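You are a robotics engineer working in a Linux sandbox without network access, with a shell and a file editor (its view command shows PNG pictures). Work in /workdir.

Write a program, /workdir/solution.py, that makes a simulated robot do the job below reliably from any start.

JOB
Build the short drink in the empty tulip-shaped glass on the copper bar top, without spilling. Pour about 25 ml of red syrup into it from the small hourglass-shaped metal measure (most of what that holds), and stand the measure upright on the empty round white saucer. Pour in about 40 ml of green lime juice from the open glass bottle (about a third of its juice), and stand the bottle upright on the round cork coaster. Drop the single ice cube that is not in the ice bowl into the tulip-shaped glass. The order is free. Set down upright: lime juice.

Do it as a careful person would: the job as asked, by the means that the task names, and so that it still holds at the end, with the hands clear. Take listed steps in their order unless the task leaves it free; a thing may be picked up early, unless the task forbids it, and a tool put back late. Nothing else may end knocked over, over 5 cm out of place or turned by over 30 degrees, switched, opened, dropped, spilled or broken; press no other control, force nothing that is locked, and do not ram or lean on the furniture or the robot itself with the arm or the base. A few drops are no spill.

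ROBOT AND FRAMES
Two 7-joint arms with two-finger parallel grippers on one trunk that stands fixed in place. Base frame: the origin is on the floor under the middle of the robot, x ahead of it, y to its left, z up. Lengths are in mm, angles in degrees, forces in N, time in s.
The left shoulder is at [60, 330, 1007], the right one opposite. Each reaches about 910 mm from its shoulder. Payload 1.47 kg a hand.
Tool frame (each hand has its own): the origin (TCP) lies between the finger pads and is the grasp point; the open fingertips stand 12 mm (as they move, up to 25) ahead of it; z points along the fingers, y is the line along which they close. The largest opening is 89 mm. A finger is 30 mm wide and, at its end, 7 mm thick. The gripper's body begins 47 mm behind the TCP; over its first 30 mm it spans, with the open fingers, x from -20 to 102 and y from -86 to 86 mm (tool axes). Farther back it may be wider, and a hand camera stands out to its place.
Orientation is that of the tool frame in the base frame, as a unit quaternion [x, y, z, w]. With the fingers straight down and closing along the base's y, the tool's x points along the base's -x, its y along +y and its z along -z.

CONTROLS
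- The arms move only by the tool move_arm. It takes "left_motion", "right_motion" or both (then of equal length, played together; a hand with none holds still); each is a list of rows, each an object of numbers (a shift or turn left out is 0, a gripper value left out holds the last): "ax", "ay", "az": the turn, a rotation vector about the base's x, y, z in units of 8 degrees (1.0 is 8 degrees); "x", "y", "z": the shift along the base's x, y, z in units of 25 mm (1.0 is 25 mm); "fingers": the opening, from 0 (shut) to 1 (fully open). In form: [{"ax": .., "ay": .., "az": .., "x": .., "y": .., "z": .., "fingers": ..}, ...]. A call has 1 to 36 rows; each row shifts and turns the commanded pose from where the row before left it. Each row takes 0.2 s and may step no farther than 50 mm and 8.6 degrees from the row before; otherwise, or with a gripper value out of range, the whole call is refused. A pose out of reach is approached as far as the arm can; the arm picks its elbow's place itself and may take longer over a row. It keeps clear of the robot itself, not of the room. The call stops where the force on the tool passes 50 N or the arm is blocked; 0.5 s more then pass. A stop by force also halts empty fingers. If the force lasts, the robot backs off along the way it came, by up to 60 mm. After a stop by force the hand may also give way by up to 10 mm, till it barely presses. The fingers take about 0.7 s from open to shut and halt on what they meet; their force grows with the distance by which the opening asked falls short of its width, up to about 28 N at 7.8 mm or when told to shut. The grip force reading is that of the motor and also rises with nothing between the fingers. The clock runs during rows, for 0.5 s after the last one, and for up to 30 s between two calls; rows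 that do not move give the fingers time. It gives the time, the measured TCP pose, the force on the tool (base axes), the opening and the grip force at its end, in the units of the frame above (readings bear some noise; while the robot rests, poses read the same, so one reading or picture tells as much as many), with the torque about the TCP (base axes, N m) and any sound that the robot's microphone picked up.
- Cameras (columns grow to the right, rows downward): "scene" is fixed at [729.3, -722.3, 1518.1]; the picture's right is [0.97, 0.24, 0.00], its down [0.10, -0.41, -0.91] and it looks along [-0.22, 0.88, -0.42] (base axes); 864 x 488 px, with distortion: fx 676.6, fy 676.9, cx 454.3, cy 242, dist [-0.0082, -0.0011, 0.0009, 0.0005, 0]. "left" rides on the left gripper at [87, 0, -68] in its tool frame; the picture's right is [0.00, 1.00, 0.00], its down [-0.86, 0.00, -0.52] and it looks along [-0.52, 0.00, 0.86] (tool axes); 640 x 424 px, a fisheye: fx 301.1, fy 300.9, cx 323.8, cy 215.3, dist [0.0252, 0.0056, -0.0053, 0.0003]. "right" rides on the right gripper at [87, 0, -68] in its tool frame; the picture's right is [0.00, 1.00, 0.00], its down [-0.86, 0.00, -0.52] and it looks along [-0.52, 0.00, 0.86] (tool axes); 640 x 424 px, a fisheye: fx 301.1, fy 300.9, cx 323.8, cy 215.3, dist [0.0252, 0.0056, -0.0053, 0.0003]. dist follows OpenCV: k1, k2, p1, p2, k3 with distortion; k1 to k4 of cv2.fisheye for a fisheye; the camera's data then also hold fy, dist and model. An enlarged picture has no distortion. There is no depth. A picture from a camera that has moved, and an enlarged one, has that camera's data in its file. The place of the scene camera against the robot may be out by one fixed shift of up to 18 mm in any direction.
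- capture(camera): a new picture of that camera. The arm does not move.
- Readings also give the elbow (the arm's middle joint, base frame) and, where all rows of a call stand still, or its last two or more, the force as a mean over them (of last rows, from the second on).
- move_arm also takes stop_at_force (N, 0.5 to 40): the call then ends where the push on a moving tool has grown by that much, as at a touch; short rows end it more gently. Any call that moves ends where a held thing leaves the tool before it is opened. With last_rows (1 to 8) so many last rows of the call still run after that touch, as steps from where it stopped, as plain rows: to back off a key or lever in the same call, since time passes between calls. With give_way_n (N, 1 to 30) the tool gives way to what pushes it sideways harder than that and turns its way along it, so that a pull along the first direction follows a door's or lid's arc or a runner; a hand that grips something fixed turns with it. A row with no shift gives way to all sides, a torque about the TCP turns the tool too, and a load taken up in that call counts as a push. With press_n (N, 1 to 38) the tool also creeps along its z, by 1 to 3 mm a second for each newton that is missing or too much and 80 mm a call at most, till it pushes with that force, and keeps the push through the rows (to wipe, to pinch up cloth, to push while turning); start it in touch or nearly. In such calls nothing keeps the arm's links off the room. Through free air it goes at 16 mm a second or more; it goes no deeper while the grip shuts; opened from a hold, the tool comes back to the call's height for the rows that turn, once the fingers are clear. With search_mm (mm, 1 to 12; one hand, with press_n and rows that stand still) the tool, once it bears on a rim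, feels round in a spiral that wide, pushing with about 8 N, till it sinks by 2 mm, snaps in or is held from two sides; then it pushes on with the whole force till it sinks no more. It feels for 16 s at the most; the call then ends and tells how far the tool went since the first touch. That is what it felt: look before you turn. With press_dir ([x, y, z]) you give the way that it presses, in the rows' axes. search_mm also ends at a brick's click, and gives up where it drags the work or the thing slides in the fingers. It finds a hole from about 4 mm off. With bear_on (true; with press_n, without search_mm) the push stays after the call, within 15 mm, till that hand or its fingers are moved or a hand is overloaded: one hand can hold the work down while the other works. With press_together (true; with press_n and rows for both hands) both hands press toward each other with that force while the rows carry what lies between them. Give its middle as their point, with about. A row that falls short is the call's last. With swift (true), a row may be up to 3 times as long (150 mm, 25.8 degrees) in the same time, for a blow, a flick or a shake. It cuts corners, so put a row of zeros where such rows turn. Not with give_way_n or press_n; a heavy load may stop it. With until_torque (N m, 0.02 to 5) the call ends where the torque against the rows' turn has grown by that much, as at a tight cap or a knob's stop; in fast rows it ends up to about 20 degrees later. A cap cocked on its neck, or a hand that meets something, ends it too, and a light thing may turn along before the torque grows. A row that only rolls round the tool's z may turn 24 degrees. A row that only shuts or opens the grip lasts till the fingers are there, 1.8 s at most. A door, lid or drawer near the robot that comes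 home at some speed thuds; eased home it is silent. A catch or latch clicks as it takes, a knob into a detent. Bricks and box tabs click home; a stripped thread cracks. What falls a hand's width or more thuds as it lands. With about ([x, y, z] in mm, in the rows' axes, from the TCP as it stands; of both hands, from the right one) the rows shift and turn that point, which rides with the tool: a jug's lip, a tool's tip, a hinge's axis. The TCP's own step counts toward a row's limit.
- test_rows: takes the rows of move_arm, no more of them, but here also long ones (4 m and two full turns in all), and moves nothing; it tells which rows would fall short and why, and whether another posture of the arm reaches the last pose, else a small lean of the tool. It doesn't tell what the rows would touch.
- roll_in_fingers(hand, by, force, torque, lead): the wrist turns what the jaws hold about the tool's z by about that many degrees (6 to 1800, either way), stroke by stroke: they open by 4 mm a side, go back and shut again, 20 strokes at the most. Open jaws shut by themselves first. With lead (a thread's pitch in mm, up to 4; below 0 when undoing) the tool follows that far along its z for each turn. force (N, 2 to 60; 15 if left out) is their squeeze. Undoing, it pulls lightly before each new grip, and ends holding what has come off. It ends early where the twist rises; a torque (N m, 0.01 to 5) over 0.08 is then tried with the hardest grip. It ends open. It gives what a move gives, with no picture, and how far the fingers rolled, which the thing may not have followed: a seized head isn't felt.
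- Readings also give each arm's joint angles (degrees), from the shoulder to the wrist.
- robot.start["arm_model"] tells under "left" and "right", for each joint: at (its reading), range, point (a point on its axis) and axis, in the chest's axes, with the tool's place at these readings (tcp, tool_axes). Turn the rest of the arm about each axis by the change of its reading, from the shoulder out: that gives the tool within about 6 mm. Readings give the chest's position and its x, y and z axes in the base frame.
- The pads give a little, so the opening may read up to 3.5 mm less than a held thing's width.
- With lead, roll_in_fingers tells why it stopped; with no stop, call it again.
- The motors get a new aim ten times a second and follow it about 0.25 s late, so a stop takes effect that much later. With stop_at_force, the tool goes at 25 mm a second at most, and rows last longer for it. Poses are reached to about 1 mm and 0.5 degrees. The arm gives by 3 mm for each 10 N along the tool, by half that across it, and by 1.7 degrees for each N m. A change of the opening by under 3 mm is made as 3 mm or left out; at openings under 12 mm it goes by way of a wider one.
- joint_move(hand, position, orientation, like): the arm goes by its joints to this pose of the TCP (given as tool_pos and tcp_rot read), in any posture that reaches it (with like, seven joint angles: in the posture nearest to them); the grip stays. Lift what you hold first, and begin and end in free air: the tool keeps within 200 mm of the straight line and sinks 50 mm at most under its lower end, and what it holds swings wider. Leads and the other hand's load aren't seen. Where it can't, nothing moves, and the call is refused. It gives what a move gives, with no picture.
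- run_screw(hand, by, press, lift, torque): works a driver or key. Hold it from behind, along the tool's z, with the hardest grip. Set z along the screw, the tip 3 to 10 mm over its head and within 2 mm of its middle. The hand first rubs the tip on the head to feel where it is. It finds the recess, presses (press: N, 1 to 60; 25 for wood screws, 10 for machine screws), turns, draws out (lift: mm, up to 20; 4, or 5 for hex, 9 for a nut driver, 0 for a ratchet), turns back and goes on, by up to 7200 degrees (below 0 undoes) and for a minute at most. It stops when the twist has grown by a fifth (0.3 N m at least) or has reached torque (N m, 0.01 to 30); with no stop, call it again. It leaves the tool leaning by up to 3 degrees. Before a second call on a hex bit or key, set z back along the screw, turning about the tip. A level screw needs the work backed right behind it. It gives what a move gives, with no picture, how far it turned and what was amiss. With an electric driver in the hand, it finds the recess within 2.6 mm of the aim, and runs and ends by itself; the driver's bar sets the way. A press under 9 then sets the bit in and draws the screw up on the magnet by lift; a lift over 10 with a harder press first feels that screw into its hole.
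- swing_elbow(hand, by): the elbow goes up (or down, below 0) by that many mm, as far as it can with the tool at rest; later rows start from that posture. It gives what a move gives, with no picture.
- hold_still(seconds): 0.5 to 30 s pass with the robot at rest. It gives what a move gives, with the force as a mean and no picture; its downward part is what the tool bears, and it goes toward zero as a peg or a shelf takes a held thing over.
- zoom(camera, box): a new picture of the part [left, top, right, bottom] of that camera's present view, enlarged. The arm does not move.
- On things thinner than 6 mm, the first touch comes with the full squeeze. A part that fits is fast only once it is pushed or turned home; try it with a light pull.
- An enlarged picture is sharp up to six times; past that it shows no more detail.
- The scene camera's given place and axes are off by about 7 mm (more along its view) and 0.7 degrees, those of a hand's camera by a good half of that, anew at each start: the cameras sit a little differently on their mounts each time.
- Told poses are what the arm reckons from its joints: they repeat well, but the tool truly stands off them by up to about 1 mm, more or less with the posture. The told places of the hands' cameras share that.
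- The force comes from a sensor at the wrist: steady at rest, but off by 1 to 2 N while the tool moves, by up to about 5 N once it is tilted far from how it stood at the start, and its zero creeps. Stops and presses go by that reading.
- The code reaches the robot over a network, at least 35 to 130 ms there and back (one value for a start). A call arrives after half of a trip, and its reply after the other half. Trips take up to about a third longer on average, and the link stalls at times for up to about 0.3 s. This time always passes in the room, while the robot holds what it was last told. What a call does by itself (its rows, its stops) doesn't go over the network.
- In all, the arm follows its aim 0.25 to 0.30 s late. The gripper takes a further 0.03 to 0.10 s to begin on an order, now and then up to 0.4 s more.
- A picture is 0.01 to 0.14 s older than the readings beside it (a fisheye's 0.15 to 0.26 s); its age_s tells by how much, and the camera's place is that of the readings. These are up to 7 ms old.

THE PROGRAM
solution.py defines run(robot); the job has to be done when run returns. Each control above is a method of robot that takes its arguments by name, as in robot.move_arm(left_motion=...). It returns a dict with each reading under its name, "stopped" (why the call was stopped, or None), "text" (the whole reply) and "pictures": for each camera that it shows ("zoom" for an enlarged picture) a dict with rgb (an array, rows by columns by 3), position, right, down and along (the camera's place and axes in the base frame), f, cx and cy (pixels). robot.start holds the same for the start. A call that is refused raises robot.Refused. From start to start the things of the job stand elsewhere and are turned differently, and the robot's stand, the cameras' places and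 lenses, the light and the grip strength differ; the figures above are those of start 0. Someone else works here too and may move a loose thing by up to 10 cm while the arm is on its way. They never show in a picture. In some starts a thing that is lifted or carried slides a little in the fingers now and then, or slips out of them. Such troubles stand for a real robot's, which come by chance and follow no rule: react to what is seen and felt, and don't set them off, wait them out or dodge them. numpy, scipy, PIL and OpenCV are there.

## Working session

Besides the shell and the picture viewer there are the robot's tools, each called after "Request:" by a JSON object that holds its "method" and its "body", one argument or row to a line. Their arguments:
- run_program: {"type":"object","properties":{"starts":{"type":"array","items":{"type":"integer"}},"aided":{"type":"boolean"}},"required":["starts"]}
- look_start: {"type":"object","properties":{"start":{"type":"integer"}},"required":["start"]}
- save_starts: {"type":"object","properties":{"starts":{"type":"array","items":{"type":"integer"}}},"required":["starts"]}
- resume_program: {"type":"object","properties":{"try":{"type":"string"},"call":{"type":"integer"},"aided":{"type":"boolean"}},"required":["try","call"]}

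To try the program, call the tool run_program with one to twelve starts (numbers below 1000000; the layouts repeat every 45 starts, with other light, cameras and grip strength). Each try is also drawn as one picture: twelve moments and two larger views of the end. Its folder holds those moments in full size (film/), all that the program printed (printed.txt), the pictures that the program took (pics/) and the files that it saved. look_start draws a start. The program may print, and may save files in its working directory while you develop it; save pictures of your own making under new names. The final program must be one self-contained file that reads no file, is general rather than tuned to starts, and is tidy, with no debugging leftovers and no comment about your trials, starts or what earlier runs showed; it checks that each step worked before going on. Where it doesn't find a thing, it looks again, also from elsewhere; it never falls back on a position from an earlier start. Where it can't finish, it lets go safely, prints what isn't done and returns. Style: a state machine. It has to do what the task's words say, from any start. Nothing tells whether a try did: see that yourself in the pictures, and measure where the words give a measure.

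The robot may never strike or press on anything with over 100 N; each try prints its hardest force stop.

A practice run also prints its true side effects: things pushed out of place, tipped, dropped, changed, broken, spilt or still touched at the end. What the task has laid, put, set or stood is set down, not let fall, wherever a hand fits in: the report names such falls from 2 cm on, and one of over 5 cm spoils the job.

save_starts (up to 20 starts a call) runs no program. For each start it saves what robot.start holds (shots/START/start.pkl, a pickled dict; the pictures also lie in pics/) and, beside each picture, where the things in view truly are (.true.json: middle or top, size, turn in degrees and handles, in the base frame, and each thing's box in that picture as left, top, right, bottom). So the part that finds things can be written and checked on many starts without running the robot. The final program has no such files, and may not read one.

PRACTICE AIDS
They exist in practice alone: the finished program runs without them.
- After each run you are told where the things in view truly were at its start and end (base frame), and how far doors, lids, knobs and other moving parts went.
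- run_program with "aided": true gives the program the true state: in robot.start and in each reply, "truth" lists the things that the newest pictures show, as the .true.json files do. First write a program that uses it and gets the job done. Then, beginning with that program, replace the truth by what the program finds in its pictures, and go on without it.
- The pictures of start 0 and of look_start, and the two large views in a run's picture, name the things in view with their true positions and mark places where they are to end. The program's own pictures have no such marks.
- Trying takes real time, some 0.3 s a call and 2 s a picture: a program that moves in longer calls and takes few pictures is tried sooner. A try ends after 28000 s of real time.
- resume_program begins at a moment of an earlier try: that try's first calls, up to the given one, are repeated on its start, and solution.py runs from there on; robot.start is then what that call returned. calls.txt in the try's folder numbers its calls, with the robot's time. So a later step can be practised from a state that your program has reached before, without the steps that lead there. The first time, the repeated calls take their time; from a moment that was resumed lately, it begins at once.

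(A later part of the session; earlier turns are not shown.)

```bash
cd /workdir && sed -n 420,900p solution.py
```

```text
    field: np.ndarray           # distances to the clutter, on a grid
    things: dict                # the things of the job: where their feet are
    cube_yaw: float = 0.0
    other: np.ndarray = None    # the outline of the other arm

    CELL, FAR = 4.0, 110.0
    LOW, HIGH = np.array([200.0, -800.0, TABLE]), np.array([1120.0, 820.0, TABLE + 340])
    GRID = [np.arange(low, high, 4.0, dtype=np.float32) for low, high in zip(LOW, HIGH)]

    @classmethod
    def field_of(cls, heights):
        """Distances to a height map that is laid on the grid."""
        field = np.full([len(axis) for axis in cls.GRID], cls.FAR, np.float32)
        for top in np.arange(10.0, heights.max() + 10, 10.0):
            aside = cv2.distanceTransform((heights <= top - 10).astype(np.uint8), cv2.DIST_L2, 5) * cls.CELL
            above = np.maximum(cls.GRID[2] - TABLE - top, 0).astype(np.float32)
            np.minimum(field, np.sqrt(np.minimum(aside, cls.FAR)[..., None] ** 2 + above ** 2), out=field)
        return field

    def without(self, *names):
        return replace(self, things={name: foot for name, foot in self.things.items() if name not in names})

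    def eased(self, by):
        """The room with so much less margin on the clutter that stands close by the things of the job."""
        x, y, z = np.meshgrid(*self.GRID, indexing="ij", sparse=True)
        near = np.any([(x - a) ** 2 + (y - b) ** 2 + (z - c) ** 2 < 160.0 ** 2 for a, b, c in self.things.values()], 0)
        return replace(self, field=self.field + np.float32(by) * (near & (self.field > 0)))

    def distance(self, points):
        nearest = np.full(points.shape[:-1], self.FAR, np.float32)
        low = (points[..., 2] < TABLE + 300) & (points[..., 0] > self.LOW[0])
        points = points[low].astype(np.float32)
        index = np.clip(((points - self.LOW) / self.CELL + 0.5).astype(np.int32), 0, np.array(self.field.shape) - 1)
        found = self.field[tuple(index.T)]
        for name, foot in self.things.items():
            found = np.minimum(found, SHAPES[name].distance(foot, points))
        nearest[low] = found
        return nearest

    def spare(self, arm, q, opening, load=None):
        """The least spare room of each posture; `load` are held points in the tool frame."""
        centres, radii, tcp, tool = arm.body(q, opening)
        link = np.arange(len(radii)) < len(arm.LINKS)
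        x, y, z = np.moveaxis(centres, -1, 0)
        clutter = self.distance(centres) - radii - np.where(link, 8.0, 4.0)
        table = np.hypot(np.maximum(TABLE_FRONT - x, 0), np.maximum(z - TABLE, 0)) - radii
        post = np.minimum(np.minimum(np.hypot(x, y) - 70.0, z - 800.0), x + 165.0) - radii      # and the space behind
        x, y, z, outer = x[..., arm.OUTER], y[..., arm.OUTER], z[..., arm.OUTER], radii[arm.OUTER]
        stands = np.sqrt((x - 60.0) ** 2 + (np.abs(y) - 330.0) ** 2 + np.maximum(z - 1060.0, 0) ** 2) - 120.0 - outer
        fold = np.linalg.norm(centres[..., arm.OUTER, None, :] - centres[..., None, arm.UPPER, :], axis=-1)
        fold = (fold - radii[arm.UPPER]).min(-1) - outer - 8.0
        table = np.where(link, table - 8.0, 6.0 * (table - 2.0))
        spare = np.min([gaps.min(-1) for gaps in (clutter, table, post, stands, fold)], 0)
        if load is not None:
            spare = np.minimum(spare, self.distance(tcp[..., None, :] + load @ np.swapaxes(tool, -1, -2)).min(-1) - 3.0)
        if self.other is not None:
            theirs = self.other.reshape(-1, 4)
            for ball in np.moveaxis(arm.outline(q), -2, 0):
                apart = (cdist(ball[..., :3].reshape(-1, 3), theirs[:, :3]) - theirs[:, 3]).min(1)
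                spare = np.minimum(spare, apart.reshape(spare.shape) - ball[..., 3] - 25.0)
        return spare


# ---------------------------------------------------------------- planning

LIP_GAP = 9.0           # room kept between the rim of the glass and what is above it
HOVER = 25.0            # height over the support at which carrying starts and ends
MOVE_COST, POUR_COST = 8.0, 2.0
SHARES = np.linspace(0, 1, 9)[:, None, None]


class Batch(dict):
    """Candidate plans: equally long arrays by name, with the posture "q" and the "cost" so far."""

    def __len__(self):
        return len(self["cost"])

    @classmethod
    def join(cls, batches):
        batches = [batch for batch in batches if len(batch)]
        if not batches:
            return cls(cost=np.zeros(0))
        return cls({name: np.concatenate([batch[name] for batch in batches]) for name in batches[0]})

    def take(self, index):
        return Batch({name: values[index] for name, values in self.items()})

    def best(self, count=1):
        return self.take(np.argsort(self["cost"])[:count])

    def draw(self, count, rng):
        """So many candidates drawn from these, the cheap ones more often."""
        weights = np.exp((self["cost"].min() - self["cost"]) / 1.5)
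        return self.take(rng.choice(len(self), count, p=weights / weights.sum()))


def pose_path(keys, counts):
    """Tool paths through key poses (place, orientation), with so many steps from each to the next."""
    places, rots = [], []
    for (p0, r0), (p1, r1), count in zip(keys, keys[1:], counts):
        s = np.linspace(0, 1, count + 1)[1:, None]
        places.append(p0[:, None] + s * (p1 - p0)[:, None])
        rots.append(turn(s * turn_between(r0, r1)[:, None]) @ r0[:, None])
    return np.concatenate(places, 1), np.concatenate(rots, 1)


def upright_pose(plans, foot, yaw):
    """The tool pose that has the held vessel upright with its foot there."""
    rot = tool_axes(yaw, plans["pitch"])
    return foot - apply(rot, plans["foot"]), rot


def held_points(plans, name, spacing=30.0):
    """Points on the held thing, and as far under it as it may sink, in the tool frame."""
    skin = SHAPES[name].skin(spacing, 8)
    return plans["foot"][:, None] + np.r_[skin, skin[:9] - TASKS[name].sag * UP] @ tool_axes(0.0, plans["pitch"])


def carry_keys(plans, name):
    """Key poses of a carry: the start, over the start, half way, over the end, the end."""
    feet, yaws = np.moveaxis(plans[name + "_feet"], 1, 0), plans[name + "_yaws"].T
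    return [upright_pose(plans, foot, yaw) for foot, yaw in zip(feet, yaws)]


def pour_poses(plans, vessel, glass, tilts):
    """Tool poses that tip the vessel about its lip, which stays as low over the glass as it can."""
    shape = SHAPES[vessel]
    upright = tool_axes(plans["pour_yaw"], plans["pitch"])
    toward = heading(plans["pour_yaw"] + plans["pour_side"])
    lip = plans["foot"] + apply(np.swapaxes(upright, 1, 2), shape.height * UP + shape.rim * toward)
    (hand, radii), skin = hand_balls(plans["width"]), held_points(plans, vessel, 14.0)
    points = np.concatenate([hand, skin], 1) - lip[:, None]
    radii = np.r_[radii, np.zeros(skin.shape[1])] + LIP_GAP
    grid = np.arange(0.0, 106.0, 7.0)

    def tipped(angles):
        return turn(np.asarray(angles)[:, None] * np.cross(UP, toward)[:, None]) @ upright[:, None]

    def short(angles):
        return np.interp(angles, *np.transpose(POURS[vessel].lip_path))[:, None] * toward[:, None]

    def least_height(angle):
        spots = points @ np.swapaxes(tipped([angle])[:, 0], 1, 2) - short([angle])
        beside = np.maximum(np.hypot(spots[..., 0], spots[..., 1]) - SHAPES["glass"].rim, 0)
        lift = np.where(beside < radii, np.sqrt(np.maximum(radii ** 2 - beside ** 2, 0)) - spots[..., 2], 0)
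        return np.maximum(lift.max(-1), -spots[:, hand.shape[1]:, 2].min(-1) - 30.0)

    over = np.maximum.accumulate([least_height(angle) for angle in grid[::-1]])[::-1].T
    weights = np.array([np.interp(tilts, grid, row) for row in np.eye(len(grid))])
    lips = glass + SHAPES["glass"].height * UP - short(tilts) + (over @ weights)[..., None] * UP
    rots = tipped(tilts)
    return lips - apply(rots, lip[:, None]), rots


class Planner:
    """Tries many ways to do a step with one arm and keeps those that get through."""

    def __init__(self, arm, room, effort=1.0, hint=None):
        self.arm, self.rng, self.room, self.effort, self.hint = arm, arm.rng, room, effort, hint

    def count(self, usual):
        return int(usual * self.effort)

    def choose(self, plans, name, drawn, scatter=0.0):
        """Records drawn choices; a third of the candidates stay near the choice of an earlier plan."""
        if self.hint is not None and name in self.hint:
            near = len(drawn) // 3
            noise = self.rng.normal(0, 1, drawn[:near].shape).T * np.linspace(0, 1, near)
            drawn[:near] = self.hint[name][0] + noise.T * scatter
        plans[name] = drawn
        return drawn

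    def postures(self, plans, place, rot, room, q=None):
        """Gives each candidate a free posture for its tool pose, near q if given; drops those without one."""
        near = np.linalg.norm(place - 247.0 * rot[:, :, 2] - self.arm.shoulder, axis=1) < 730.0
        plans = plans.take(near)
        if not len(plans):
            return plans
        seeds = None if q is None else np.tile(q, (len(plans), 1))
        plans["q"], found = self.arm.solve(place[near], rot[near], seeds)
        plans = plans.take(found)
        return plans.take(room.spare(self.arm, plans["q"], plans["opening"]) > 0)

    def trace(self, q, places, rots, opening, room, load):
        """The postures at the ends of tool paths, and the cost of each path: infinite if it is barred."""
        alive, q = np.arange(len(q)), q.copy()
        spare, strain = np.full(len(q), np.inf), np.zeros(len(q))
        for i in range(0, places.shape[1], 3):
            if not len(alive):
                break
            postures, effort = self.arm.follow(q[alive], places[alive, i:i + 3], rots[alive, i:i + 3])
            free = room.spare(self.arm, postures, opening[alive, None], None if load is None else load[alive, None])
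            q[alive], strain[alive] = postures[:, -1], np.maximum(strain[alive], effort)
            spare[alive] = np.minimum(spare[alive], free.min(1))
            alive = alive[(spare[alive] > 0) & (strain[alive] < 1)]
        cost = np.full(len(q), np.inf)
        cost[alive] = 3.0 * np.exp(-spare[alive] / 10.0) + 2.0 * strain[alive] ** 2
        return q, cost

    def along(self, plans, places, rots, opening, room, load=None, keep=None):
        """Moves the candidates along their tool paths; drops those that do not get through.

        With `keep`, so many of the best are tried again with the elbow a little off to either side.
        """
        q, cost = self.trace(plans["q"], places, rots, opening, room, load)
        kept = np.argsort(plans["cost"] + cost)[:np.isfinite(cost).sum()][:keep]
        if keep and len(kept):
            for by in (-3.0, 3.0):
                twin, again = self.trace(self.arm.swung(plans["q"][kept], by), places[kept], rots[kept], opening[kept],
                                         room, None if load is None else load[kept])
                drift = np.linalg.norm(twin - q[kept], axis=1)
                cost[kept] += np.where(np.isfinite(again), 3.0 * np.clip(drift - 0.1, 0, 0.6), 2.5)
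        return Batch(plans, q=q, cost=plans["cost"] + cost).take(kept)

    def hand_gaps(self, plans, name, opening, yaw, shifts):
        """The least room that the hand leaves a thing, whose foot is at the origin, over these shifts of the hand."""
        place, rot = upright_pose(plans, np.zeros(3), yaw)
        hand, radii = hand_balls(opening)
        spots = place[:, None] + hand @ np.swapaxes(rot, 1, 2)
        gaps = (SHAPES[name].distance(np.zeros(3), spots + shift[:, None], hollow=name == "glass") for shift in shifts)
        return np.min([(gap - radii).min(1) for gap in gaps], 0) - 3.0

    def hand_fits(self, place, rot, opening, room):
        """Which of these tool poses leave the hand room and are not plainly out of reach."""
        hand, radii = hand_balls(opening)
        fits = (room.distance(place[:, None] + hand @ np.swapaxes(rot, 1, 2)) - radii).min(1) > 4.0
        return fits & (np.linalg.norm(place - 247.0 * rot[:, :, 2] - self.arm.shoulder, axis=1) < 724.0)

    def grasps(self, name, for_task):
        """Ways to take hold of a thing and to lift it."""
        return Batch.join([self.grasps_with(name, grip) for grip in TASKS[name].grips if grip.suits or not for_task])

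    def grasps_with(self, name, grip):
        count, foot, room = self.count(8000), self.room.things[name], self.room.without(name)
        lowest, pitch, ahead, opening, slope = (self.rng.uniform(*span, count) for span in
                                                (grip.lowest, grip.pitch, grip.ahead, grip.opening, (0, 90)))
        up = tool_axes(0.0, pitch)[:, 2]
        height = lowest + np.minimum(15.0 / (up[:, 0] + 1e-6), (fingertip(grip.width) - ahead) / (1e-6 - up[:, 2]))
        yaw = bearing(foot - self.arm.shoulder) + self.rng.uniform(-1, 1, count) * (105.0 + 0.8 * pitch)
        if name == "cube":
            yaw = self.room.cube_yaw + 90.0 * np.round((yaw - self.room.cube_yaw) / 90.0)
            slope = np.maximum(slope, 50.0)
        plans = Batch(cost=(ahead - grip.ahead[0]) / 12.0 + np.interp(pitch, grip.pitch, grip.cost), pitch=pitch,
                      opening=opening, width=np.full(count, grip.width), grasp_yaw=yaw,
                      foot=ahead[:, None] * UP - height[:, None] * up,
                      way_in=-(70.0 + 0.3 * slope)[:, None] * heading(yaw, slope))
        gap = self.hand_gaps(plans, name, opening, yaw, SHARES * plans["way_in"])
        plans["cost"] += 1.5 * np.exp(-gap / 3.0)
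        plans = plans.take((gap > 0) & self.hand_fits(*upright_pose(plans, foot, yaw), opening, room))
        if not len(plans):
            return plans
        plans = plans.draw(min(self.count(2000), 10 * len(plans)), self.rng)
        plans = self.postures(plans, *upright_pose(plans, foot, plans["grasp_yaw"]), room)
        if not len(plans):
            return plans
        plans["grasp_q"] = plans["q"]
        place, rot = upright_pose(plans, foot, plans["grasp_yaw"])
        path = pose_path([(place, rot), (place + plans["way_in"], rot)], [6])
        plans = self.along(plans, *path, plans["opening"], room, keep=600)
        plans["ready_q"], plans["q"] = plans["q"], plans["grasp_q"]
        plans["cost"] += self.arm.cramp(plans["ready_q"])
        return self.lifts(plans.take(self.arm.cramp(plans["ready_q"]) < 2.0), name)

    def approaches(self, plans, name, q):
        """Checks a planned grasp, and the lift after it, from the posture that the arm really has."""
        place, rot = upright_pose(plans, self.room.things[name], plans["grasp_yaw"])
        path = pose_path([(place + plans["way_in"], rot), (place, rot)], [6])
        plans = Batch(plans, q=np.tile(q, (len(plans), 1)), cost=np.zeros(len(plans)))
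        return self.lifts(self.along(plans, *path, plans["opening"], self.room.without(name)), name)

    def lifts(self, plans, name):
        plans["at"], plans["yaw"] = np.tile(self.room.things[name] + HOVER * UP, (len(plans), 1)), plans["grasp_yaw"]
        place, rot = upright_pose(plans, plans["at"], plans["yaw"])
        return self.along(plans, place[:, None], rot[:, None], plans["width"], self.room.without(name))

    def carry(self, plans, step, name, end, end_yaw):
        """Adds a way to carry the thing upright: up, across and down to the foot place `end`."""
        count, start, start_yaw = len(plans), plans["at"], plans["yaw"]
        level = self.choose(plans, step + "_level", self.rng.choice([0.0, 135.0, 195.0, 230.0], count), 15.0)
        pulls = self.rng.choice([0.0, 0.0, 0.0, 30.0, 70.0, 140.0], (count, 2))
        pulls = self.choose(plans, step + "_pulls", pulls, 10.0)
        veers = self.choose(plans, step + "_veers", self.rng.normal(0, 25, (count, 2)), 8.0)
        ends = np.stack([start, end], 1)
        vias = ends + pulls[..., None] * heading(bearing(self.arm.shoulder - ends) + veers)
        vias[..., 2] = np.maximum(level + TABLE, ends[..., 2].max(1))[:, None]
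        plans[step + "_feet"] = np.stack([start, vias[:, 0], vias.mean(1), vias[:, 1], end], 1)
        plans[step + "_yaws"] = start_yaw[:, None] + (end_yaw - start_yaw)[:, None] * [0.0, 0.0, 0.5, 1.0, 1.0]
        plans["at"], plans["yaw"] = end, end_yaw
        plans["cost"] += np.abs(pulls).sum(1) / 500.0 + np.abs(end_yaw - start_yaw) / 200.0 + level / 1000.0
        return self.along(plans, *pose_path(carry_keys(plans, step), [6, 9, 9, 6]), plans["width"],
                          self.room.without(name), held_points(plans, name), keep=100)

    def pours(self, plans, name):
        """Adds ways to bring the held vessel to the glass, tip it and right it again."""
        if not len(plans):
            return plans
        count, glass = self.count(900), self.room.things["glass"]
        plans = plans.draw(count, self.rng)
        yaw = self.choose(plans, "pour_yaw", bearing(glass - self.arm.shoulder) + self.rng.uniform(-80, 80, count), 8.0)
        plans["pour_yaw"] = plans["yaw"] + wrap(yaw - plans["yaw"])
        sides = POURS[name].sides
        plans["cost"] += [sides[side] for side in self.choose(plans, "pour_side", self.rng.choice(list(sides), count))]
        place, rot = pour_poses(plans, name, glass, [0.0, POURS[name].most_tilt])
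        plans["pour_at"] = place[:, 0] + apply(rot[:, 0], plans["foot"])
        plans = plans.take(self.hand_fits(place[:, 1], rot[:, 1], plans["width"], self.room.without(name, "glass")))
        if not len(plans):
            return plans
        return self.tips(self.carry(plans, "pour", name, plans["pour_at"], plans["pour_yaw"]), name)

    def tips(self, plans, name):
        if not len(plans):
            return plans
        plans["pour_q"] = plans["q"]
        path = pour_poses(plans, name, self.room.things["glass"], np.linspace(0, POURS[name].most_tilt, 13)[1:])
        room = self.room.without(name, "glass")
        plans = self.along(plans, *path, plans["width"], room, held_points(plans, name), keep=100)
        plans["q"] = plans["pour_q"]
        return plans

    def set_downs(self, plans, name, spot=None):
        """Adds ways to carry the thing to its stand, or else to a spot, and to draw the hand back there."""
        if not len(plans):
            return plans
        count, task = self.count(1500), TASKS[name]
        plans = plans.draw(count, self.rng)
        middle = self.room.things[task.stand] if spot is None else spot
        outward = bearing(middle - self.arm.shoulder)
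        swing = self.rng.uniform(-1, 1, count) * self.rng.choice([12.0, 40.0, 110.0], count)
        yaw = plans["yaw"] + wrap(self.choose(plans, "stand_yaw", outward + swing, 6.0) - plans["yaw"])
        slope = np.clip(self.choose(plans, "out_slope", self.rng.uniform(0, 90, count), 8.0), 0, 90)
        short = self.choose(plans, "short", self.rng.choice([0.0, task.stand_slack], count)) * (spot is None)
        height = self.rng.uniform(*task.stand_heights, count) * (spot is None)
        plans["stand_yaw"], plans["stand_at"] = yaw, middle - short[:, None] * heading(outward) + height[:, None] * UP
        if name == "cube" and spot is None:
            plans["way_out"], plans["release"] = np.tile(60.0 * UP, (count, 1)), plans["width"] + 8.0
            way = height[:, None] * UP + SHARES * plans["way_out"]
            gap = self.hand_gaps(plans, task.stand, plans["release"], yaw, way)
            plans["cost"] += (height - task.stand_heights[0]) / 8.0
        else:
            plans["way_out"], plans["release"] = -(70.0 + 0.3 * slope)[:, None] * heading(yaw, slope), plans["opening"]
            gap = self.hand_gaps(plans, name, plans["release"], yaw, SHARES * plans["way_out"])
        plans["cost"] += short / 5.0 + 1.5 * np.exp(-gap / 3.0)
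        room = self.room.without(name, task.stand) if spot is None else self.room.without(name)
        fits = self.hand_fits(*upright_pose(plans, plans["stand_at"], yaw), plans["release"], room)
        plans = plans.take((gap > 0) & fits)
        if not len(plans):
            return plans
        over = plans["stand_at"].copy()
        top = middle[2] + SHAPES[task.stand].height * (spot is None)
        over[:, 2] = np.maximum(over[:, 2] + HOVER, top + max(task.sag + 6.0, 16.0))
        plans = self.carry(plans, "stand", name, over, plans["stand_yaw"])
        if not len(plans):
            return plans
        place, rot = upright_pose(plans, plans["stand_at"], plans["stand_yaw"])
        path = pose_path([(place + HOVER * UP, rot), (place, rot), (place + plans["way_out"], rot)], [2, 4])
        return self.along(plans, *path, plans["release"], room, keep=40)


def parking_spots(room, count):
    """Free spots on the bar top, well apart, where a thing can be stood for a while."""
    places = np.array(list(room.things.values()))
    low, high = places.min(0), places.max(0)
    grid = on_table(np.stack(np.meshgrid(np.arange(low[0], min(high[0], 790.0), 10.0),
                                         np.arange(low[1] - 40.0, high[1] + 40.0, 10.0)), -1).reshape(-1, 2))
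    fixed = room.without(*TASKS)
    free = np.min([fixed.distance(grid + height * UP) for height in (4.0, 18.0, 80.0)], 0)
    merit = np.minimum(fixed.distance(grid + 70.0 * UP), 105.0) - np.abs(grid[:, 0] - 560.0) / 10.0
    merit[free < 55.0] = -np.inf
    spots = []
    while len(spots) < count and np.isfinite(merit.max()):
        spots.append(grid[np.argmax(merit)])
        merit[np.linalg.norm(grid - spots[-1], axis=1) < 90.0] = -np.inf
    return spots


@dataclass
class Move:
    """One hold of a thing: taken up, perhaps poured from, and let go at its stand or at a spot."""
    name: str
    pours: bool
    spot: np.ndarray = None
    hand: str = None
    plan: Batch = None


def plan_moves(arms, room, parked, to_pour, to_stand, effort=1.0, budget=120):
    """The cheapest series of moves that does what is left (lazy best-first search); None if there is none.

    The pours keep their order and the cube comes last: only the red of the syrup shows the level well.
    """
    spots, known, order = parking_spots(room, 6), {}, itertools.count()

    def work_out(move, places):
        options = []
        for hand in HANDS:
            planner = Planner(arms[hand], replace(room, things=places, other=parked[OTHER[hand]]), effort)
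            key = (hand, move.name, move.pours, *(tuple(foot) for foot in places.values()))
            if key not in known:
                known[key] = planner.grasps(move.name, move.pours)
                known[key] = planner.pours(known[key], move.name) if move.pours else known[key]
            plans = planner.set_downs(known[key], move.name, move.spot)
            if len(plans):
                options.append((plans["cost"].min(), hand, plans.best()))
        cost, move.hand, move.plan = min(options, default=(None, None, None))
        return cost

    def estimate(paid, pours, stands):
        return paid + 1.5 * (MOVE_COST * len(stands) + POUR_COST * len(pours))

    for name in to_stand:
        alone = room.without(*(other for other in TASKS if other != name))
        if not any(len(Planner(arms[hand], alone, effort).grasps(name, False)) for hand in HANDS):
            return None
    queue = [(0.0, next(order), 0.0, [], room.things, list(to_pour), set(to_stand))]
    while queue and len(known) < budget:
        _, _, paid, moves, places, pours, stands = heapq.heappop(queue)
        if moves and moves[-1].plan is None:
            move = moves[-1]
            cost = work_out(move, places)
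            if cost is not None:
                places = {**places, move.name: move.plan["stand_at"][0]}
                pours = pours[move.pours:]
                stands = stands - {move.name} if move.spot is None else stands
                paid += cost + MOVE_COST - 4.0
                heapq.heappush(queue, (estimate(paid, pours, stands), next(order), paid, moves, places, pours, stands))
            continue
        if not stands:
            return moves
        for name in (name for name in TASKS if name in stands):
            held = sum(move.name == name for move in moves)
            others = [foot for other, foot in places.items() if other != name]
            free = [spot for spot in spots if held < 2 and np.linalg.norm(spot - others, axis=1).min() > 110.0]
            due, waits = name in pours[:1], name in pours[1:] or (name == "cube" and pours)
            options = [] if waits else [(0.0, Move(name, due))]
            for rank, spot in enumerate(free):
                options += [(MOVE_COST + rank + (not pour), Move(name, pour, spot)) for pour in {False, due}]
            for extra, move in options:
                heapq.heappush(queue, (estimate(paid, pours, stands) + extra, next(order), paid,
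                                       moves + [move], places, pours, stands))
    return None


# ---------------------------------------------------------------- moving the robot

PLUMB = np.radians(8.0)     # joint moves do not stop where the upper arm is more upright than this
CAMERA_AT = np.array([87.0, 0.0, -68.0])
CAMERA_DIP = 31.0       # the hand camera looks this much below the fingers
CAMERA_AXES = np.array([[0.0, 1.0, 0.0], [-0.857, 0.0, -0.515], [-0.515, 0.0, 0.857]])    # right, down, along


@dataclass(frozen=True)
class Pace:
    """Limits of a move; a degree of turn counts for `lever` mm."""
    speed: float
    acceleration: float
    lever: float


BRISK, STEADY = Pace(200.0, 600.0, 6.0), Pace(130.0, 150.0, 5.0)
CAREFUL, GENTLE, BRIMFUL = Pace(70.0, 250.0, 4.0), Pace(30.0, 40.0, 4.0), Pace(30.0, 12.0, 5.0)


def joint_route(arm, room, start, goal, opening, barred):
    """Postures that lead from start to goal by free, straight joint moves, wide of the barred ones."""
    ends = room.spare(arm, np.array([start, goal]), opening)
    least = min(ends.min() - 1.0, 0.0)

    def price(a, b, steps=24):
        a, b = np.broadcast_arrays(a, b)
        postures = a[:, None] + np.linspace(0, 1, steps)[:, None] * (b - a)[:, None]
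        spare = room.spare(arm, postures, opening)
        for q in barred:
            wide = 0.8 * min(np.linalg.norm(q - start), np.linalg.norm(q - goal), 0.7)
            spare[np.linalg.norm(postures - q, axis=-1) < wide] = -np.inf
        length = np.linalg.norm((b - a) * [1.5, 1.5, 1.0, 1.0, 0.5, 0.6, 0.3], axis=1)
        tightness = np.exp(-np.maximum(spare, -50.0) / 15.0).mean(1)
        return np.where(spare.min(1) > least, length * (1 + 6.0 * tightness) + 0.1, np.inf)

    for spread in (0.3, 0.5, 0.8):
        share = arm.rng.choice([0.0, 0.25, 0.5, 0.75, 1.0], (500, 1))
        vias = start + share * (goal - start) + arm.rng.normal(0, spread, (500, 7)) * arm.rng.uniform(0.2, 1, (500, 1))
```

```bash
cd /workdir && sed -n 900,1400p solution.py
```

```text
        vias = start + share * (goal - start) + arm.rng.normal(0, spread, (500, 7)) * arm.rng.uniform(0.2, 1, (500, 1))
        vias = np.clip(vias, arm.low + 0.15, arm.high - 0.15)
        vias = np.r_[[start, goal], vias[(room.spare(arm, vias, opening) > 20.0) & (arm.cramp(vias) < 0.5)][:200]]
        out, home = price(start, vias), price(vias, goal)
        out[0] = home[1] = 0.0
        apart = np.linalg.norm(vias[:, None] - vias, axis=-1)
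        first, last = np.unravel_index(np.argsort((out[:, None] + apart + home).ravel())[:300], apart.shape)
        total = out[first] + np.where(first == last, 0.0, price(vias[first], vias[last])) + home[last]
        for i in np.argsort(total)[:10]:
            route = np.array([start, vias[first[i]], vias[last[i]], goal])
            if np.isfinite(total[i]) and np.isfinite(price(route[:-1], route[1:], 160)).all():
                return route
    return None


class Rig:
    """The robot with its latest readings, and moves that are smooth and checked."""

    ROW_TIME, MOST_ROWS = 0.2, 36
    JOINT_STEP = np.radians([30.0, 30.0, 30.0, 30.0, 40.0, 40.0, 60.0])

    def __init__(self, robot):
        self.robot, self.state, self.rng = robot, dict(robot.start), np.random.default_rng(0)
        chest = np.array(robot.start["chest position"])
        self.arms = {hand: Arm(robot.start["arm_model"][hand], chest, self.rng) for hand in HANDS}

    def call(self, control, **arguments):
        try:
            reply = getattr(self.robot, control)(**arguments)
        except self.robot.Refused as refusal:
            raise Trouble(f"{control} was refused: {refusal}")
        self.state.update(reply)
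        return reply

    def pose(self, hand):
        return np.array(self.state[f"{hand}_tool_pos"]), Rotation.from_quat(self.state[f"{hand}_tcp_rot"]).as_matrix()

    def joints(self, hand):
        return np.radians(self.state[f"{hand}_joint angles"])

    def opening(self, hand):
        return self.state[f"{hand}_grip_width"]

    def outline(self, hand):
        return self.arms[hand].outline(self.joints(hand))

    def balls(self, hand):
        """Balls (x, y, z, radius) that cover the arm and its hand as they are now."""
        centres, radii, _, _ = self.arms[hand].body(self.joints(hand), self.opening(hand))
        place, rot = self.pose(hand)
        centres[len(Arm.LINKS):] = place + hand_balls(self.opening(hand))[0] @ rot.T
        return np.c_[centres, radii + 2.0]

    def wait(self, seconds):
        self.call("hold_still", seconds=seconds)

    def play(self, hand, places, rots, **options):
        """One row to each of these tool poses; tells why the call stopped, if it did."""
        place, rot = self.pose(hand)
        shifts = np.diff(np.r_[[place], places], axis=0) / 25.0
        turns = turn_between(np.r_[[rot], rots[:-1]], rots) / 8.0
        rows = [dict(zip(("x", "y", "z", "ax", "ay", "az"), row)) for row in np.c_[shifts, turns].tolist()]
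        return self.call("move_arm", **{f"{hand}_motion": rows}, **options)["stopped"]

    def glide(self, hand, places, rots, pace):
        """Moves through these tool poses, easing in at the start and out at the end."""
        place, rot = self.pose(hand)
        places, rots = np.r_[[place], places], np.r_[[rot], rots]
        shifts, turns = np.diff(places, axis=0), turn_between(rots[:-1], rots[1:])
        marks = np.r_[0, np.cumsum(np.sqrt((shifts ** 2 + (pace.lever * turns) ** 2).sum(1)) + 1e-6)]
        if marks[-1] < 2.0:
            return
        parts = int(marks[-1] * 1.5 / pace.speed / (self.ROW_TIME * self.MOST_ROWS)) + 1
        length = marks[-1] / parts
        seconds = max(1.5 * length / pace.speed, np.sqrt(6.0 * length / pace.acceleration))
        s = np.linspace(0, 1, int(np.clip(np.ceil(seconds / self.ROW_TIME), 1, self.MOST_ROWS)) + 1)[1:]
        for part in range(parts):
            at = np.interp((part + s * s * (3 - 2 * s)) * length, marks, np.arange(len(marks)))
            leg = np.minimum(at.astype(int), len(shifts) - 1)
            share = (at - leg)[:, None]
            path = places[leg] + share * shifts[leg], turn(share * turns[leg]) @ rots[leg]
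            stopped = self.play(hand, *path)
            place, rot = self.pose(hand)
            short, askew = np.linalg.norm(place - path[0][-1]), np.linalg.norm(turn_between(rot, path[1][-1]))
            if stopped or short > 5.0 or askew > 3.0:
                raise Trouble(f"the {hand} arm did not get through: {stopped or 'out of reach'}")

    def shift(self, hand, by, pace):
        place, rot = self.pose(hand)
        self.glide(hand, [place + by], [rot], pace)

    def lower(self, hand, place, rot):
        """Lowers the tool toward this pose, or a little past it, till what it holds bears on something."""
        for _ in range(12):
            start = self.pose(hand)[0][2] - place[2]
            heights = np.arange(start - 1.5, -8.0, -1.5)[:self.MOST_ROWS, None]
            if not len(heights):
                break
            touched = self.play(hand, place + heights * UP, np.tile(rot, (len(heights), 1, 1)), stop_at_force=3.0)
            end = self.pose(hand)[0][2] - place[2]
            if touched and min(end, start - end) < 3.0:     # an early touch counts once it is felt twice
                return
        raise Trouble("nothing bears the thing that is set down")

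    def fingers(self, hand, *openings):
        """Takes the fingers through these openings, one to a row."""
        rows = [{"fingers": float(np.clip(opening / MAX_OPENING, 0, 1))} for opening in openings]
        self.call("move_arm", **{f"{hand}_motion": rows})

    def travel(self, hand, goal, room):
        """Takes the empty hand to a posture, by short joint moves along a free route."""
        arm, barred = self.arms[hand], []
        if np.abs(goal - self.joints(hand)).max() < 0.01:
            return
        for _ in range(6):
            route = joint_route(arm, room, self.joints(hand), goal, self.opening(hand), barred)
            if route is None:
                break
            stops = []
            for a, b in zip(route, route[1:]):
                steps = int(np.ceil(np.abs((b - a) / self.JOINT_STEP).max()))
                between = np.linspace(a, b, steps + 1)[1:-1]
                stops += [*between[np.abs(between[:, 1]) > PLUMB], b][:steps]
            for q in stops:
                off = self.joint_step(hand, q)
                if off > 45.0 and not (np.isfinite(off) and q is stops[-1]):
                    barred.append((q + self.joints(hand)) / 2 if q is stops[-1] else q)
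                    break
            else:
                return
        raise NoWay(f"no free way for the {hand} arm")

    def joint_step(self, hand, q):
        """One joint move; tells how far the arm ends from the posture that was asked for."""
        arm = self.arms[hand]
        points, _, place, rot = arm.forward(q)
        try:
            stopped = self.call("joint_move", hand=hand, position=place.tolist(), like=np.degrees(q).tolist(),
                                orientation=Rotation.from_matrix(rot).as_quat().tolist())["stopped"]
        except Trouble:
            return np.inf
        if stopped:
            raise Trouble(f"the {hand} arm was stopped: {stopped}")
        reached = self.joints(hand)
        return max(np.linalg.norm(arm.forward(reached)[0] - points, axis=1).max(), 60.0 * np.abs(reached - q).max())


def camera_postures(arm, room, q, eyes, gaze_yaw, gaze_pitch, roll, cost):
    """Free postures, the best first, that put the hand's camera at one of these places and directions."""
    rot = turn(roll[:, None] * heading(gaze_yaw, gaze_pitch)) @ tool_axes(gaze_yaw, gaze_pitch - CAMERA_DIP)
    place = eyes - rot @ CAMERA_AT
    plans, planner = Batch(cost=cost, eye=eyes, opening=np.full(len(cost), MAX_OPENING)), Planner(arm, room)
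    plans = Batch.join([planner.postures(plans, place, rot, room, near) for near in (None, q)])
    if len(plans):
        plans = plans.take((arm.cramp(plans["q"]) < 0.5) & (plans["q"][:, 5] > np.radians(20.0)))
    if len(plans):
        play = np.minimum(plans["q"] - arm.low, arm.high - plans["q"]).min(1)
        spare = room.spare(arm, plans["q"], MAX_OPENING)
        travel = np.linalg.norm(plans["q"] - q, axis=1)
        plans["cost"] += travel + np.exp((0.2 - play) / 0.15) + 3.0 * np.exp(-spare / 20.0)
    return plans.best(5)


# ---------------------------------------------------------------- pictures

GRAIN = 1.2                             # pixels to a mm, at the most, at which outlines are sought
CUBE_SHARE = 0.12                       # of the top of the drink that a floating cube covers at least
MENISCUS = 1.5                          # the drink stands this much higher at the wall of the glass


class View:
    """A picture with the place and lens of its camera, and the parts of it that the robot hides."""

    def __init__(self, picture, camera, balls):
        self.camera, self.rgb = camera, picture["rgb"]
        self.told = np.array(picture["position"]), np.array([picture[axis] for axis in ("right", "down", "along")])
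        self.position, self.axes = self.told
        self.focal = np.array([picture["f"], picture.get("fy", picture["f"])])
        self.centre = np.array([picture["cx"], picture["cy"]])
        self.fisheye = picture.get("model") == "fisheye"
        self.dist = np.array(picture.get("dist", np.zeros(5)), float)
        self.balls = balls

    @property
    def logs(self):
        return cv2.LUT(self.rgb, np.log(np.arange(12.0, 268.0, dtype=np.float32)))

    def mount(self, error):
        """Corrects the told pose by a turn (degrees) and a shift, both in the camera's own axes."""
        position, axes = self.told
        self.position, self.axes = position + error[3:] @ axes, turn(error[:3]).T @ axes
        return self

    def project(self, points):
        local = (points - self.position) @ self.axes.T
        off = np.maximum(np.hypot(local[..., 0], local[..., 1]), 1e-9)
        if self.fisheye:
            angle = np.minimum(np.arctan2(off, local[..., 2]), 1.5)
            reach = angle * np.polyval(np.r_[self.dist[3::-1], 1.0], angle * angle)
        else:
            slope = np.minimum(off / np.maximum(local[..., 2], 1e-9), 2.0)
            reach = slope * np.polyval(np.r_[self.dist[1::-1], 1.0], slope * slope)
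        return local[..., :2] * (reach / off)[..., None] * self.focal + self.centre

    def rays(self, pixels):
        """Directions of pixels in the camera's own axes."""
        flat = (pixels - self.centre) / self.focal
        angle = reach = np.maximum(np.linalg.norm(flat, axis=-1, keepdims=True), 1e-9)
        for _ in range(5 * self.fisheye):
            angle = reach / np.polyval(np.r_[self.dist[3::-1], 1.0], angle * angle)
        angle = angle if self.fisheye else np.arctan(reach)
        return np.concatenate([flat * np.sin(angle) / reach, np.cos(angle)], -1)

    def on_plane(self, rays, height=0.0):
        rays = rays @ self.axes
        return self.position + rays * (TABLE + height - self.position[2]) / rays[..., 2:]

    @cached_property
    def clear(self):
        """1 where the picture shows the room, 0 where one of the balls or the edge of the lens hides it."""
        (rows, columns), balls = self.rgb.shape[:2], self.balls
        rays = self.rays(np.stack(np.meshgrid(np.arange(0.5, columns, 2), np.arange(0.5, rows, 2)), -1))
        local = (balls[:, :3] - self.position) @ self.axes.T
        away = np.linalg.norm(local, axis=1)
        outside = away > balls[:, 3] + 5.0
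        limits = np.sqrt(1 - (balls[outside, 3] / away[outside]) ** 2)
        clear = (rays @ unit(local[outside]).T < limits).all(-1) & (rays[..., 2] > np.cos(np.radians(58.0)))
        if self.camera in HANDS:
            clear &= rays[..., 1] < 0.6 * rays[..., 2]      # the body of the gripper
        return cv2.resize(clear.astype(np.uint8), (columns, rows))

    def shows(self, points):
        return self.sample(self.clear, points) > 0

    def sample(self, image, points):
        """Values of an image of this view at points in the room; 0 outside of it."""
        pixels = self.project(points).astype(np.float32)
        return cv2.remap(image, pixels.reshape(len(pixels), -1, 2), None, cv2.INTER_LINEAR).reshape(
            points.shape[:-1] + image.shape[2:])


def blur(image, sigma):
    return cv2.GaussianBlur(image, (0, 0), sigma)


def edge_field(logs):
    """Edges as vectors at twice the angle of their normal, nearly 1 long where they stand out."""
    logs = blur(logs, 0.6)
    across, along = cv2.Sobel(logs, -1, 0, 1, scale=0.125), cv2.Sobel(logs, -1, 1, 0, scale=0.125)
    parts = across ** 2 - along ** 2, 2 * across * along, across ** 2 + along ** 2
    tensor = blur(np.stack([part.mean(-1) for part in parts], -1), 0.8)
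    return tensor[..., :2] / (tensor[..., 2] + 0.7 * blur(tensor[..., 2], 3.5) + 0.016 ** 2)[..., None]


def plane_grid(low, high, cell):
    """Points on the bar top; x grows with the row and y with the column."""
    return on_table(np.stack(np.meshgrid(*(np.arange(a, b, cell) for a, b in zip(low, high)), indexing="ij"), -1))


def mount_errors(views):
    """How each hand camera sits off its told pose, from the pattern of the bar top seen from many places."""
    cell, half, reach = 1.5, 16, 10
    grid = plane_grid((TABLE_FRONT, -650.0), (1050.0, 650.0), cell)
    margin = half + reach
    rows, columns = np.mgrid[margin:grid.shape[0] - margin:20, margin:grid.shape[1] - margin:20].reshape(2, -1)
    errors, sizes = np.zeros((2, 6)), np.array([0.4, 0.4, 0.4, 4.0, 4.0, 4.0])
    for _ in range(2):
        patterns, merits, sightings = [], [], []
        for view in views:
            view.mount(errors[HANDS.index(view.camera)])
            grey = view.sample(view.logs.mean(-1), grid)
            pattern = blur(grey, 1.0) - blur(grey, 4.0)
            patterns.append(pattern / np.sqrt(blur(pattern ** 2, 5.0) + 1e-5))
            whole = ndimage.minimum_filter(view.shows(grid) & (np.abs(pattern) < 0.12), 2 * half + 1)
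            merits.append(whole[rows, columns] * unit(view.position - grid[rows, columns])[:, 2])
        for row, column, merit in zip(rows, columns, np.transpose(merits)):
            first, *others = np.argsort(-merit)[:max((merit > 0.55).sum(), 1)]
            patch = patterns[first][row - half:row + half + 1, column - half:column + half + 1]
            for other in others:
                window = patterns[other][row - margin:row + margin + 1, column - margin:column + margin + 1]
                match, shift = peak(cv2.matchTemplate(window, patch, cv2.TM_CCOEFF_NORMED))
                if match > 0.55:
                    spot = grid[row, column]
                    sightings += [(first, spot), (other, spot + np.r_[cell * (shift - reach), 0.0])]
        if len(sightings) < 60:
            raise Trouble("the bar top shows too little pattern")
        index, spots = (np.array(part) for part in zip(*sightings))
        rays = {i: (spots[index == i] - view.position) @ view.axes.T for i, view in enumerate(views)}

        def misfit(x):
            for i, view in enumerate(views):
                spots[index == i] = view.mount(x.reshape(2, 6)[HANDS.index(view.camera)]).on_plane(rays[i])
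            return np.r_[(spots[::2] - spots[1::2])[:, :2].ravel(), (x.reshape(2, 6) / sizes).ravel()]

        for scale in (3.0, 0.7):
            fit = optimize.least_squares(misfit, errors.ravel(), loss="cauchy", f_scale=scale)
            errors = fit.x.reshape(2, 6)
    return dict(zip(HANDS, errors))


def peak(scores):
    """The highest score and its place, to a fraction of a cell."""
    index = np.array(np.unravel_index(np.argmax(scores), scores.shape))
    top, place = scores[tuple(index)], index.astype(float)
    for axis, step in enumerate(np.eye(scores.ndim, dtype=int)):
        if 0 < index[axis] < scores.shape[axis] - 1:
            before, after = scores[tuple(index - step)], scores[tuple(index + step)]
            place[axis] += (after - before) / (4 * top - 2 * before - 2 * after + 1e-9)
    return float(top), place


def outline_match(view, name, feet, rots):
    """How well a picture shows the lines of a thing in each of these nearby poses, and what share is in sight."""
    foot, rot = feet[len(feet) // 2], rots[len(rots) // 2]
    points, directions = SHAPES[name].lines((view.position - foot) @ rot, standing=foot[2] < TABLE + 20.0)
    spots = foot + points @ rot.T
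    run = view.project(spots + 0.1 * directions @ rot.T) - view.project(spots)
    twice = 2 * np.arctan2(-run[:, 1], run[:, 0])
    shrink = min(1.0, GRAIN * np.linalg.norm(spots.mean(0) - view.position) / view.focal[0])
    edges = cv2.resize(edge_field(cv2.resize(view.logs, None, fx=shrink, fy=shrink, interpolation=cv2.INTER_AREA)),
                       view.clear.shape[::-1])
    seen = view.shows(spots[None])[0]
    if not seen.any():
        return np.zeros(len(feet)), 0.0
    found = view.sample(edges, feet[:, None] + points[seen] @ np.swapaxes(rots, 1, 2))
    return (found[..., 0] * np.cos(twice[seen]) + found[..., 1] * np.sin(twice[seen])).mean(1), seen.mean()


def fit_pose(views, name, pose_of, spans):
    """The parameters, within these (reach, step) spans, of the pose that the pictures show best, and its match."""
    axes = [step * np.arange(-round(reach / step), round(reach / step) + 1) for reach, step in spans]
    grid = np.stack(np.meshgrid(*axes, indexing="ij"), -1)
    matches, shares = zip(*(outline_match(view, name, *pose_of(grid.reshape(-1, len(spans)))) for view in views))
    match, index = peak((np.dot(shares, matches) / max(sum(shares), 0.3)).reshape(grid.shape[:-1]))
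    return grid.reshape(-1, len(spans))[0] + index * [step for _, step in spans], match


def fit_standing(views, name, foot, yaw=0.0, reach=9.0, yaw_reach=12.0):
    """The foot and the turn of a thing that stands near this place, and how well the pictures show it there."""
    def pose_of(x):
        return foot + x * [1.0, 1.0, 0.0], turn((yaw + x[:, 2:]) * UP)

    x, match = fit_pose(views, name, pose_of, [(reach, 1.0), (reach, 1.0), (yaw_reach * (name == "cube"), 3.0)])
    return foot + x * [1.0, 1.0, 0.0], yaw + x[2], match


def confirm(view, name, foot, yaw=0.0, slack=8.0):
    """The foot and the turn of a thing as the picture shows it; Trouble if it is not in line with this place."""
    fitted, yaw, match = fit_standing([view], name, foot, yaw, reach=18.0, yaw_reach=18.0)
    aside = np.linalg.norm(np.cross(fitted - foot, unit(foot - view.position)))
    if match < (0.25 if SHAPES[name].clear else 0.16) or aside > slack:
        raise Trouble(f"the {name} is not seen where it was")
    return fitted, yaw


def fit_sunk(view, name, foot):
    """How far a vessel that is held upright hangs under this place of its foot; 0 unless the picture shows it."""
    middle, aside = 15.0, np.cross(UP, heading(bearing(foot - view.position)))

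    def pose_of(x):
        return foot - (middle + x[:, :1]) * UP + x[:, 1:] * aside, np.tile(np.eye(3), (len(x), 1, 1))

    x, match = fit_pose([view], name, pose_of, [(24.0, 1.5), (6.0, 1.5)])
    return middle + x[0] if match > 0.2 else 0.0


class Gauge:
    """Reads the level of the drink off the far wall of the glass, in pictures that are all taken from one place."""

    HEIGHTS = np.arange(8.0, 56.0, 0.1)
    DEPTH = np.array([1.0, -3.0, 1.0])      # weights of log colours: the drink is redder and darker than the copper

    def __init__(self, view, glass):
        shape, heights = SHAPES["glass"], self.HEIGHTS[:, None, None]
        arc = heading(bearing(glass - view.position) + np.linspace(-60.0, 60.0, 61))
        self.glass, self.wall = glass, glass + heights * UP + shape.bore_at(np.maximum(heights, 17.0)) * arc
        rays = view.position - self.wall
        at_rim = np.linalg.norm((self.wall - glass + rays * (shape.height - heights) / rays[..., 2:])[..., :2], axis=-1)
        self.in_sight = (at_rim < shape.rim - 2.0) | (at_rim > shape.rim + 12.0)     # not hidden by the near rim
        self.first, self.level = self.colours(view), 0.0

    def find_level(self, last):
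        """Seeks the top of the drink in the first picture; of several edges, the one nearest to its last level."""
        depth = self.first @ self.DEPTH
        edges = self.HEIGHTS[25:-25][np.percentile(depth[:-50] - depth[50:], 40, axis=1) > 0.2]
        if len(edges):
            self.level = self.edge(depth, edges[np.argmin(np.abs(edges - MENISCUS - last))], 3.5) - MENISCUS

    def colours(self, view):
        return view.sample(blur(view.logs, 1.2), self.wall)

    def edge(self, values, near, reach):
        """The height, near this one, at which values on the wall fall most steeply."""
        slopes = np.maximum(ndimage.gaussian_filter1d(values, 5.0, axis=0, order=1), -0.06)
        rise = (slopes * self.in_sight).sum(1)
        return self.HEIGHTS[np.argmin(np.where(np.abs(self.HEIGHTS - near) < reach, rise, np.inf))]

    def follow(self, view):
        """Raises the level to the top of the band that has changed in colour since the first picture."""
        confirm(view, "glass", self.glass)
        change = self.colours(view) - self.first
        change -= np.median(change[-100:][self.in_sight[-100:]], 0)     # the camera sets its exposure anew
        change = np.maximum(np.abs(change).max(-1), np.abs(change @ self.DEPTH) / 2.0)
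        votes = (np.minimum(change / 0.1 - 1, 1) * self.in_sight).mean(1) * (self.HEIGHTS > self.level + MENISCUS)
        if np.cumsum(votes).max() > 3.0:
            self.level = max(self.edge(change, self.HEIGHTS[np.argmax(np.cumsum(votes))], 1.5) - MENISCUS, self.level)


def drink_top(view, glass, level):
    """The log colours of the top of the drink."""
    radii = 24.0 * np.sqrt(np.linspace(0, 1, 12))[:, None, None]
    points = glass + level * UP + radii * heading(np.arange(0, 360, 10.0))
    return view.sample(blur(view.logs, 1.0), points).reshape(-1, 3)


def cube_share(top):
    """How much of the top of the drink is pale, as it is where an ice cube floats."""
    return np.mean(top[:, 1] > np.percentile(top[:, 1], 20) + 0.5)


# ---------------------------------------------------------------- what stands on the bar top

COPPER, WHITE, CORK, LIME = (0.0, 0.0, 0.0), (-0.33, -0.35, 0.36), (-0.15, -0.05, 0.25), (-0.22, -0.02, -0.06)


@dataclass(frozen=True)
class Look:
    """How a thing is known from above. Tints are log(red/green), log(green/blue) and half the log brightness."""
    ring: tuple         # height and radius of its plainest rim
    tints: tuple        # (height, radius, tint against the bar top) of circles on or round it
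    least: float        # score from which it counts as found


LOOKS = {
    "coaster": Look((6, 50), ((6, 35, CORK),), 0.3),
    "saucer": Look((20, 74.5), ((12, 55, WHITE),), 0.35),
    "glass": Look((110, 34), ((105, 20, COPPER),), 0.22),
    "measure": Look((88, 21.5), (), 0.24),
    "bottle": Look((169, 24), ((169, 14, COPPER), (14, 18, LIME)), 0.19),
    "cube": Look((25, 14), ((22, 7, WHITE), (0, 34, COPPER)), 0.15),
}


class Sweep:
    """Lays the edges of many views on level planes; they add up only at the height where they truly are."""

    CELL, LOW, SHAPE = 2.0, np.array([280.0, -780.0]), (400, 790)
    HEIGHTS = np.arange(0.0, 270.0, 4.0)
    FULL = np.float32(500)      # layers are kept as whole numbers, of which this one stands for 1
    MARGIN = 1.12               # on the height of the clutter

    def __init__(self, views):
        middle = plane_grid((450.0, -500.0), (900.0, 500.0), 10.0)
        self.copper = {hand: np.median(np.concatenate([view.sample(view.logs, middle)[view.shows(middle)]
                                                       for view in views if view.camera == hand]), 0) for hand in HANDS}
        self.views, self.layers, self.corners = views, [], []
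        for view in views:
            grid = plane_grid(view.position[:2] - 680.0, view.position[:2] + 680.0, self.CELL)
            clear = ndimage.minimum_filter(view.shows(grid), 4)
            left, top, width, height = cv2.boundingRect(clear.astype(np.uint8))
            grid, clear = (part[top:top + height + 1, left:left + width + 1] for part in (grid, clear))
            green = (view.sample(blur(view.logs, 1.0), grid) - self.copper[view.camera]) @ [-0.5, 1.0, -0.5] > 0.3
            layer = np.dstack([edge_field(view.sample(view.logs, grid)), clear, ndimage.maximum_filter(green, 3)])
            self.layers.append(np.round(layer * clear[..., None] * self.FULL).astype(np.int16))
            self.corners.append(grid[0, 0, :2].copy())

    def _mapping(self, i, height):
        eye = self.views[i].position
        scale = (eye[2] - TABLE) / (eye[2] - TABLE - height)
        offset = (eye[:2] + (self.LOW - eye[:2]) * scale - self.corners[i]) / self.CELL
        return np.array([[scale, 0.0, offset[1]], [0.0, scale, offset[0]]])

    def _laid(self, layer, i, height):
        flags = cv2.INTER_LINEAR | cv2.WARP_INVERSE_MAP
        return cv2.warpAffine(layer, self._mapping(i, height), self.SHAPE[::-1], flags=flags)

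    def total(self, height):
        """The sum of the edges on this plane, how many views show each spot, and how many show it green."""
        total = sum(self._laid(layer, i, height) for i, layer in enumerate(self.layers)) / self.FULL
        return total[..., :2], total[..., 2], total[..., 3]

    def rings(self, height, radius):
        """How clearly a level ring of this size shows round each spot."""
        edges, count, _ = self.total(height)
        reach = int(radius / self.CELL) + 4
        x, y = np.mgrid[-reach:reach + 1, -reach:reach + 1] * self.CELL
        band, twice = np.exp(-((np.hypot(x, y) - radius) / 2.0) ** 2), 2 * np.arctan2(y, x)
        return sum(cv2.filter2D(edges[..., i] / (count + 2.0), -1, band * wave(twice) / band.sum())
                   for i, wave in enumerate((np.cos, np.sin)))

    def tint(self, points):
        """The usual tint that the steeper views show at these points."""
        logs = []
        for view in self.views:
            usable = view.shows(points[None])[0] & (unit(view.position - points)[:, 2] > 0.6)
            logs.append(view.sample(view.logs, points[None])[0][usable] - self.copper[view.camera])
        logs = np.concatenate(logs) @ np.array([[1, -1, 0], [0, 1, -1], [1 / 6, 1 / 6, 1 / 6]]).T
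        return np.median(logs, 0) if len(logs) else np.full(3, np.inf)

    def find(self, name, stands=(), last=None):
        """The foot and the turn of a thing on the bar top or on one of these stands; None if it is not seen.
```

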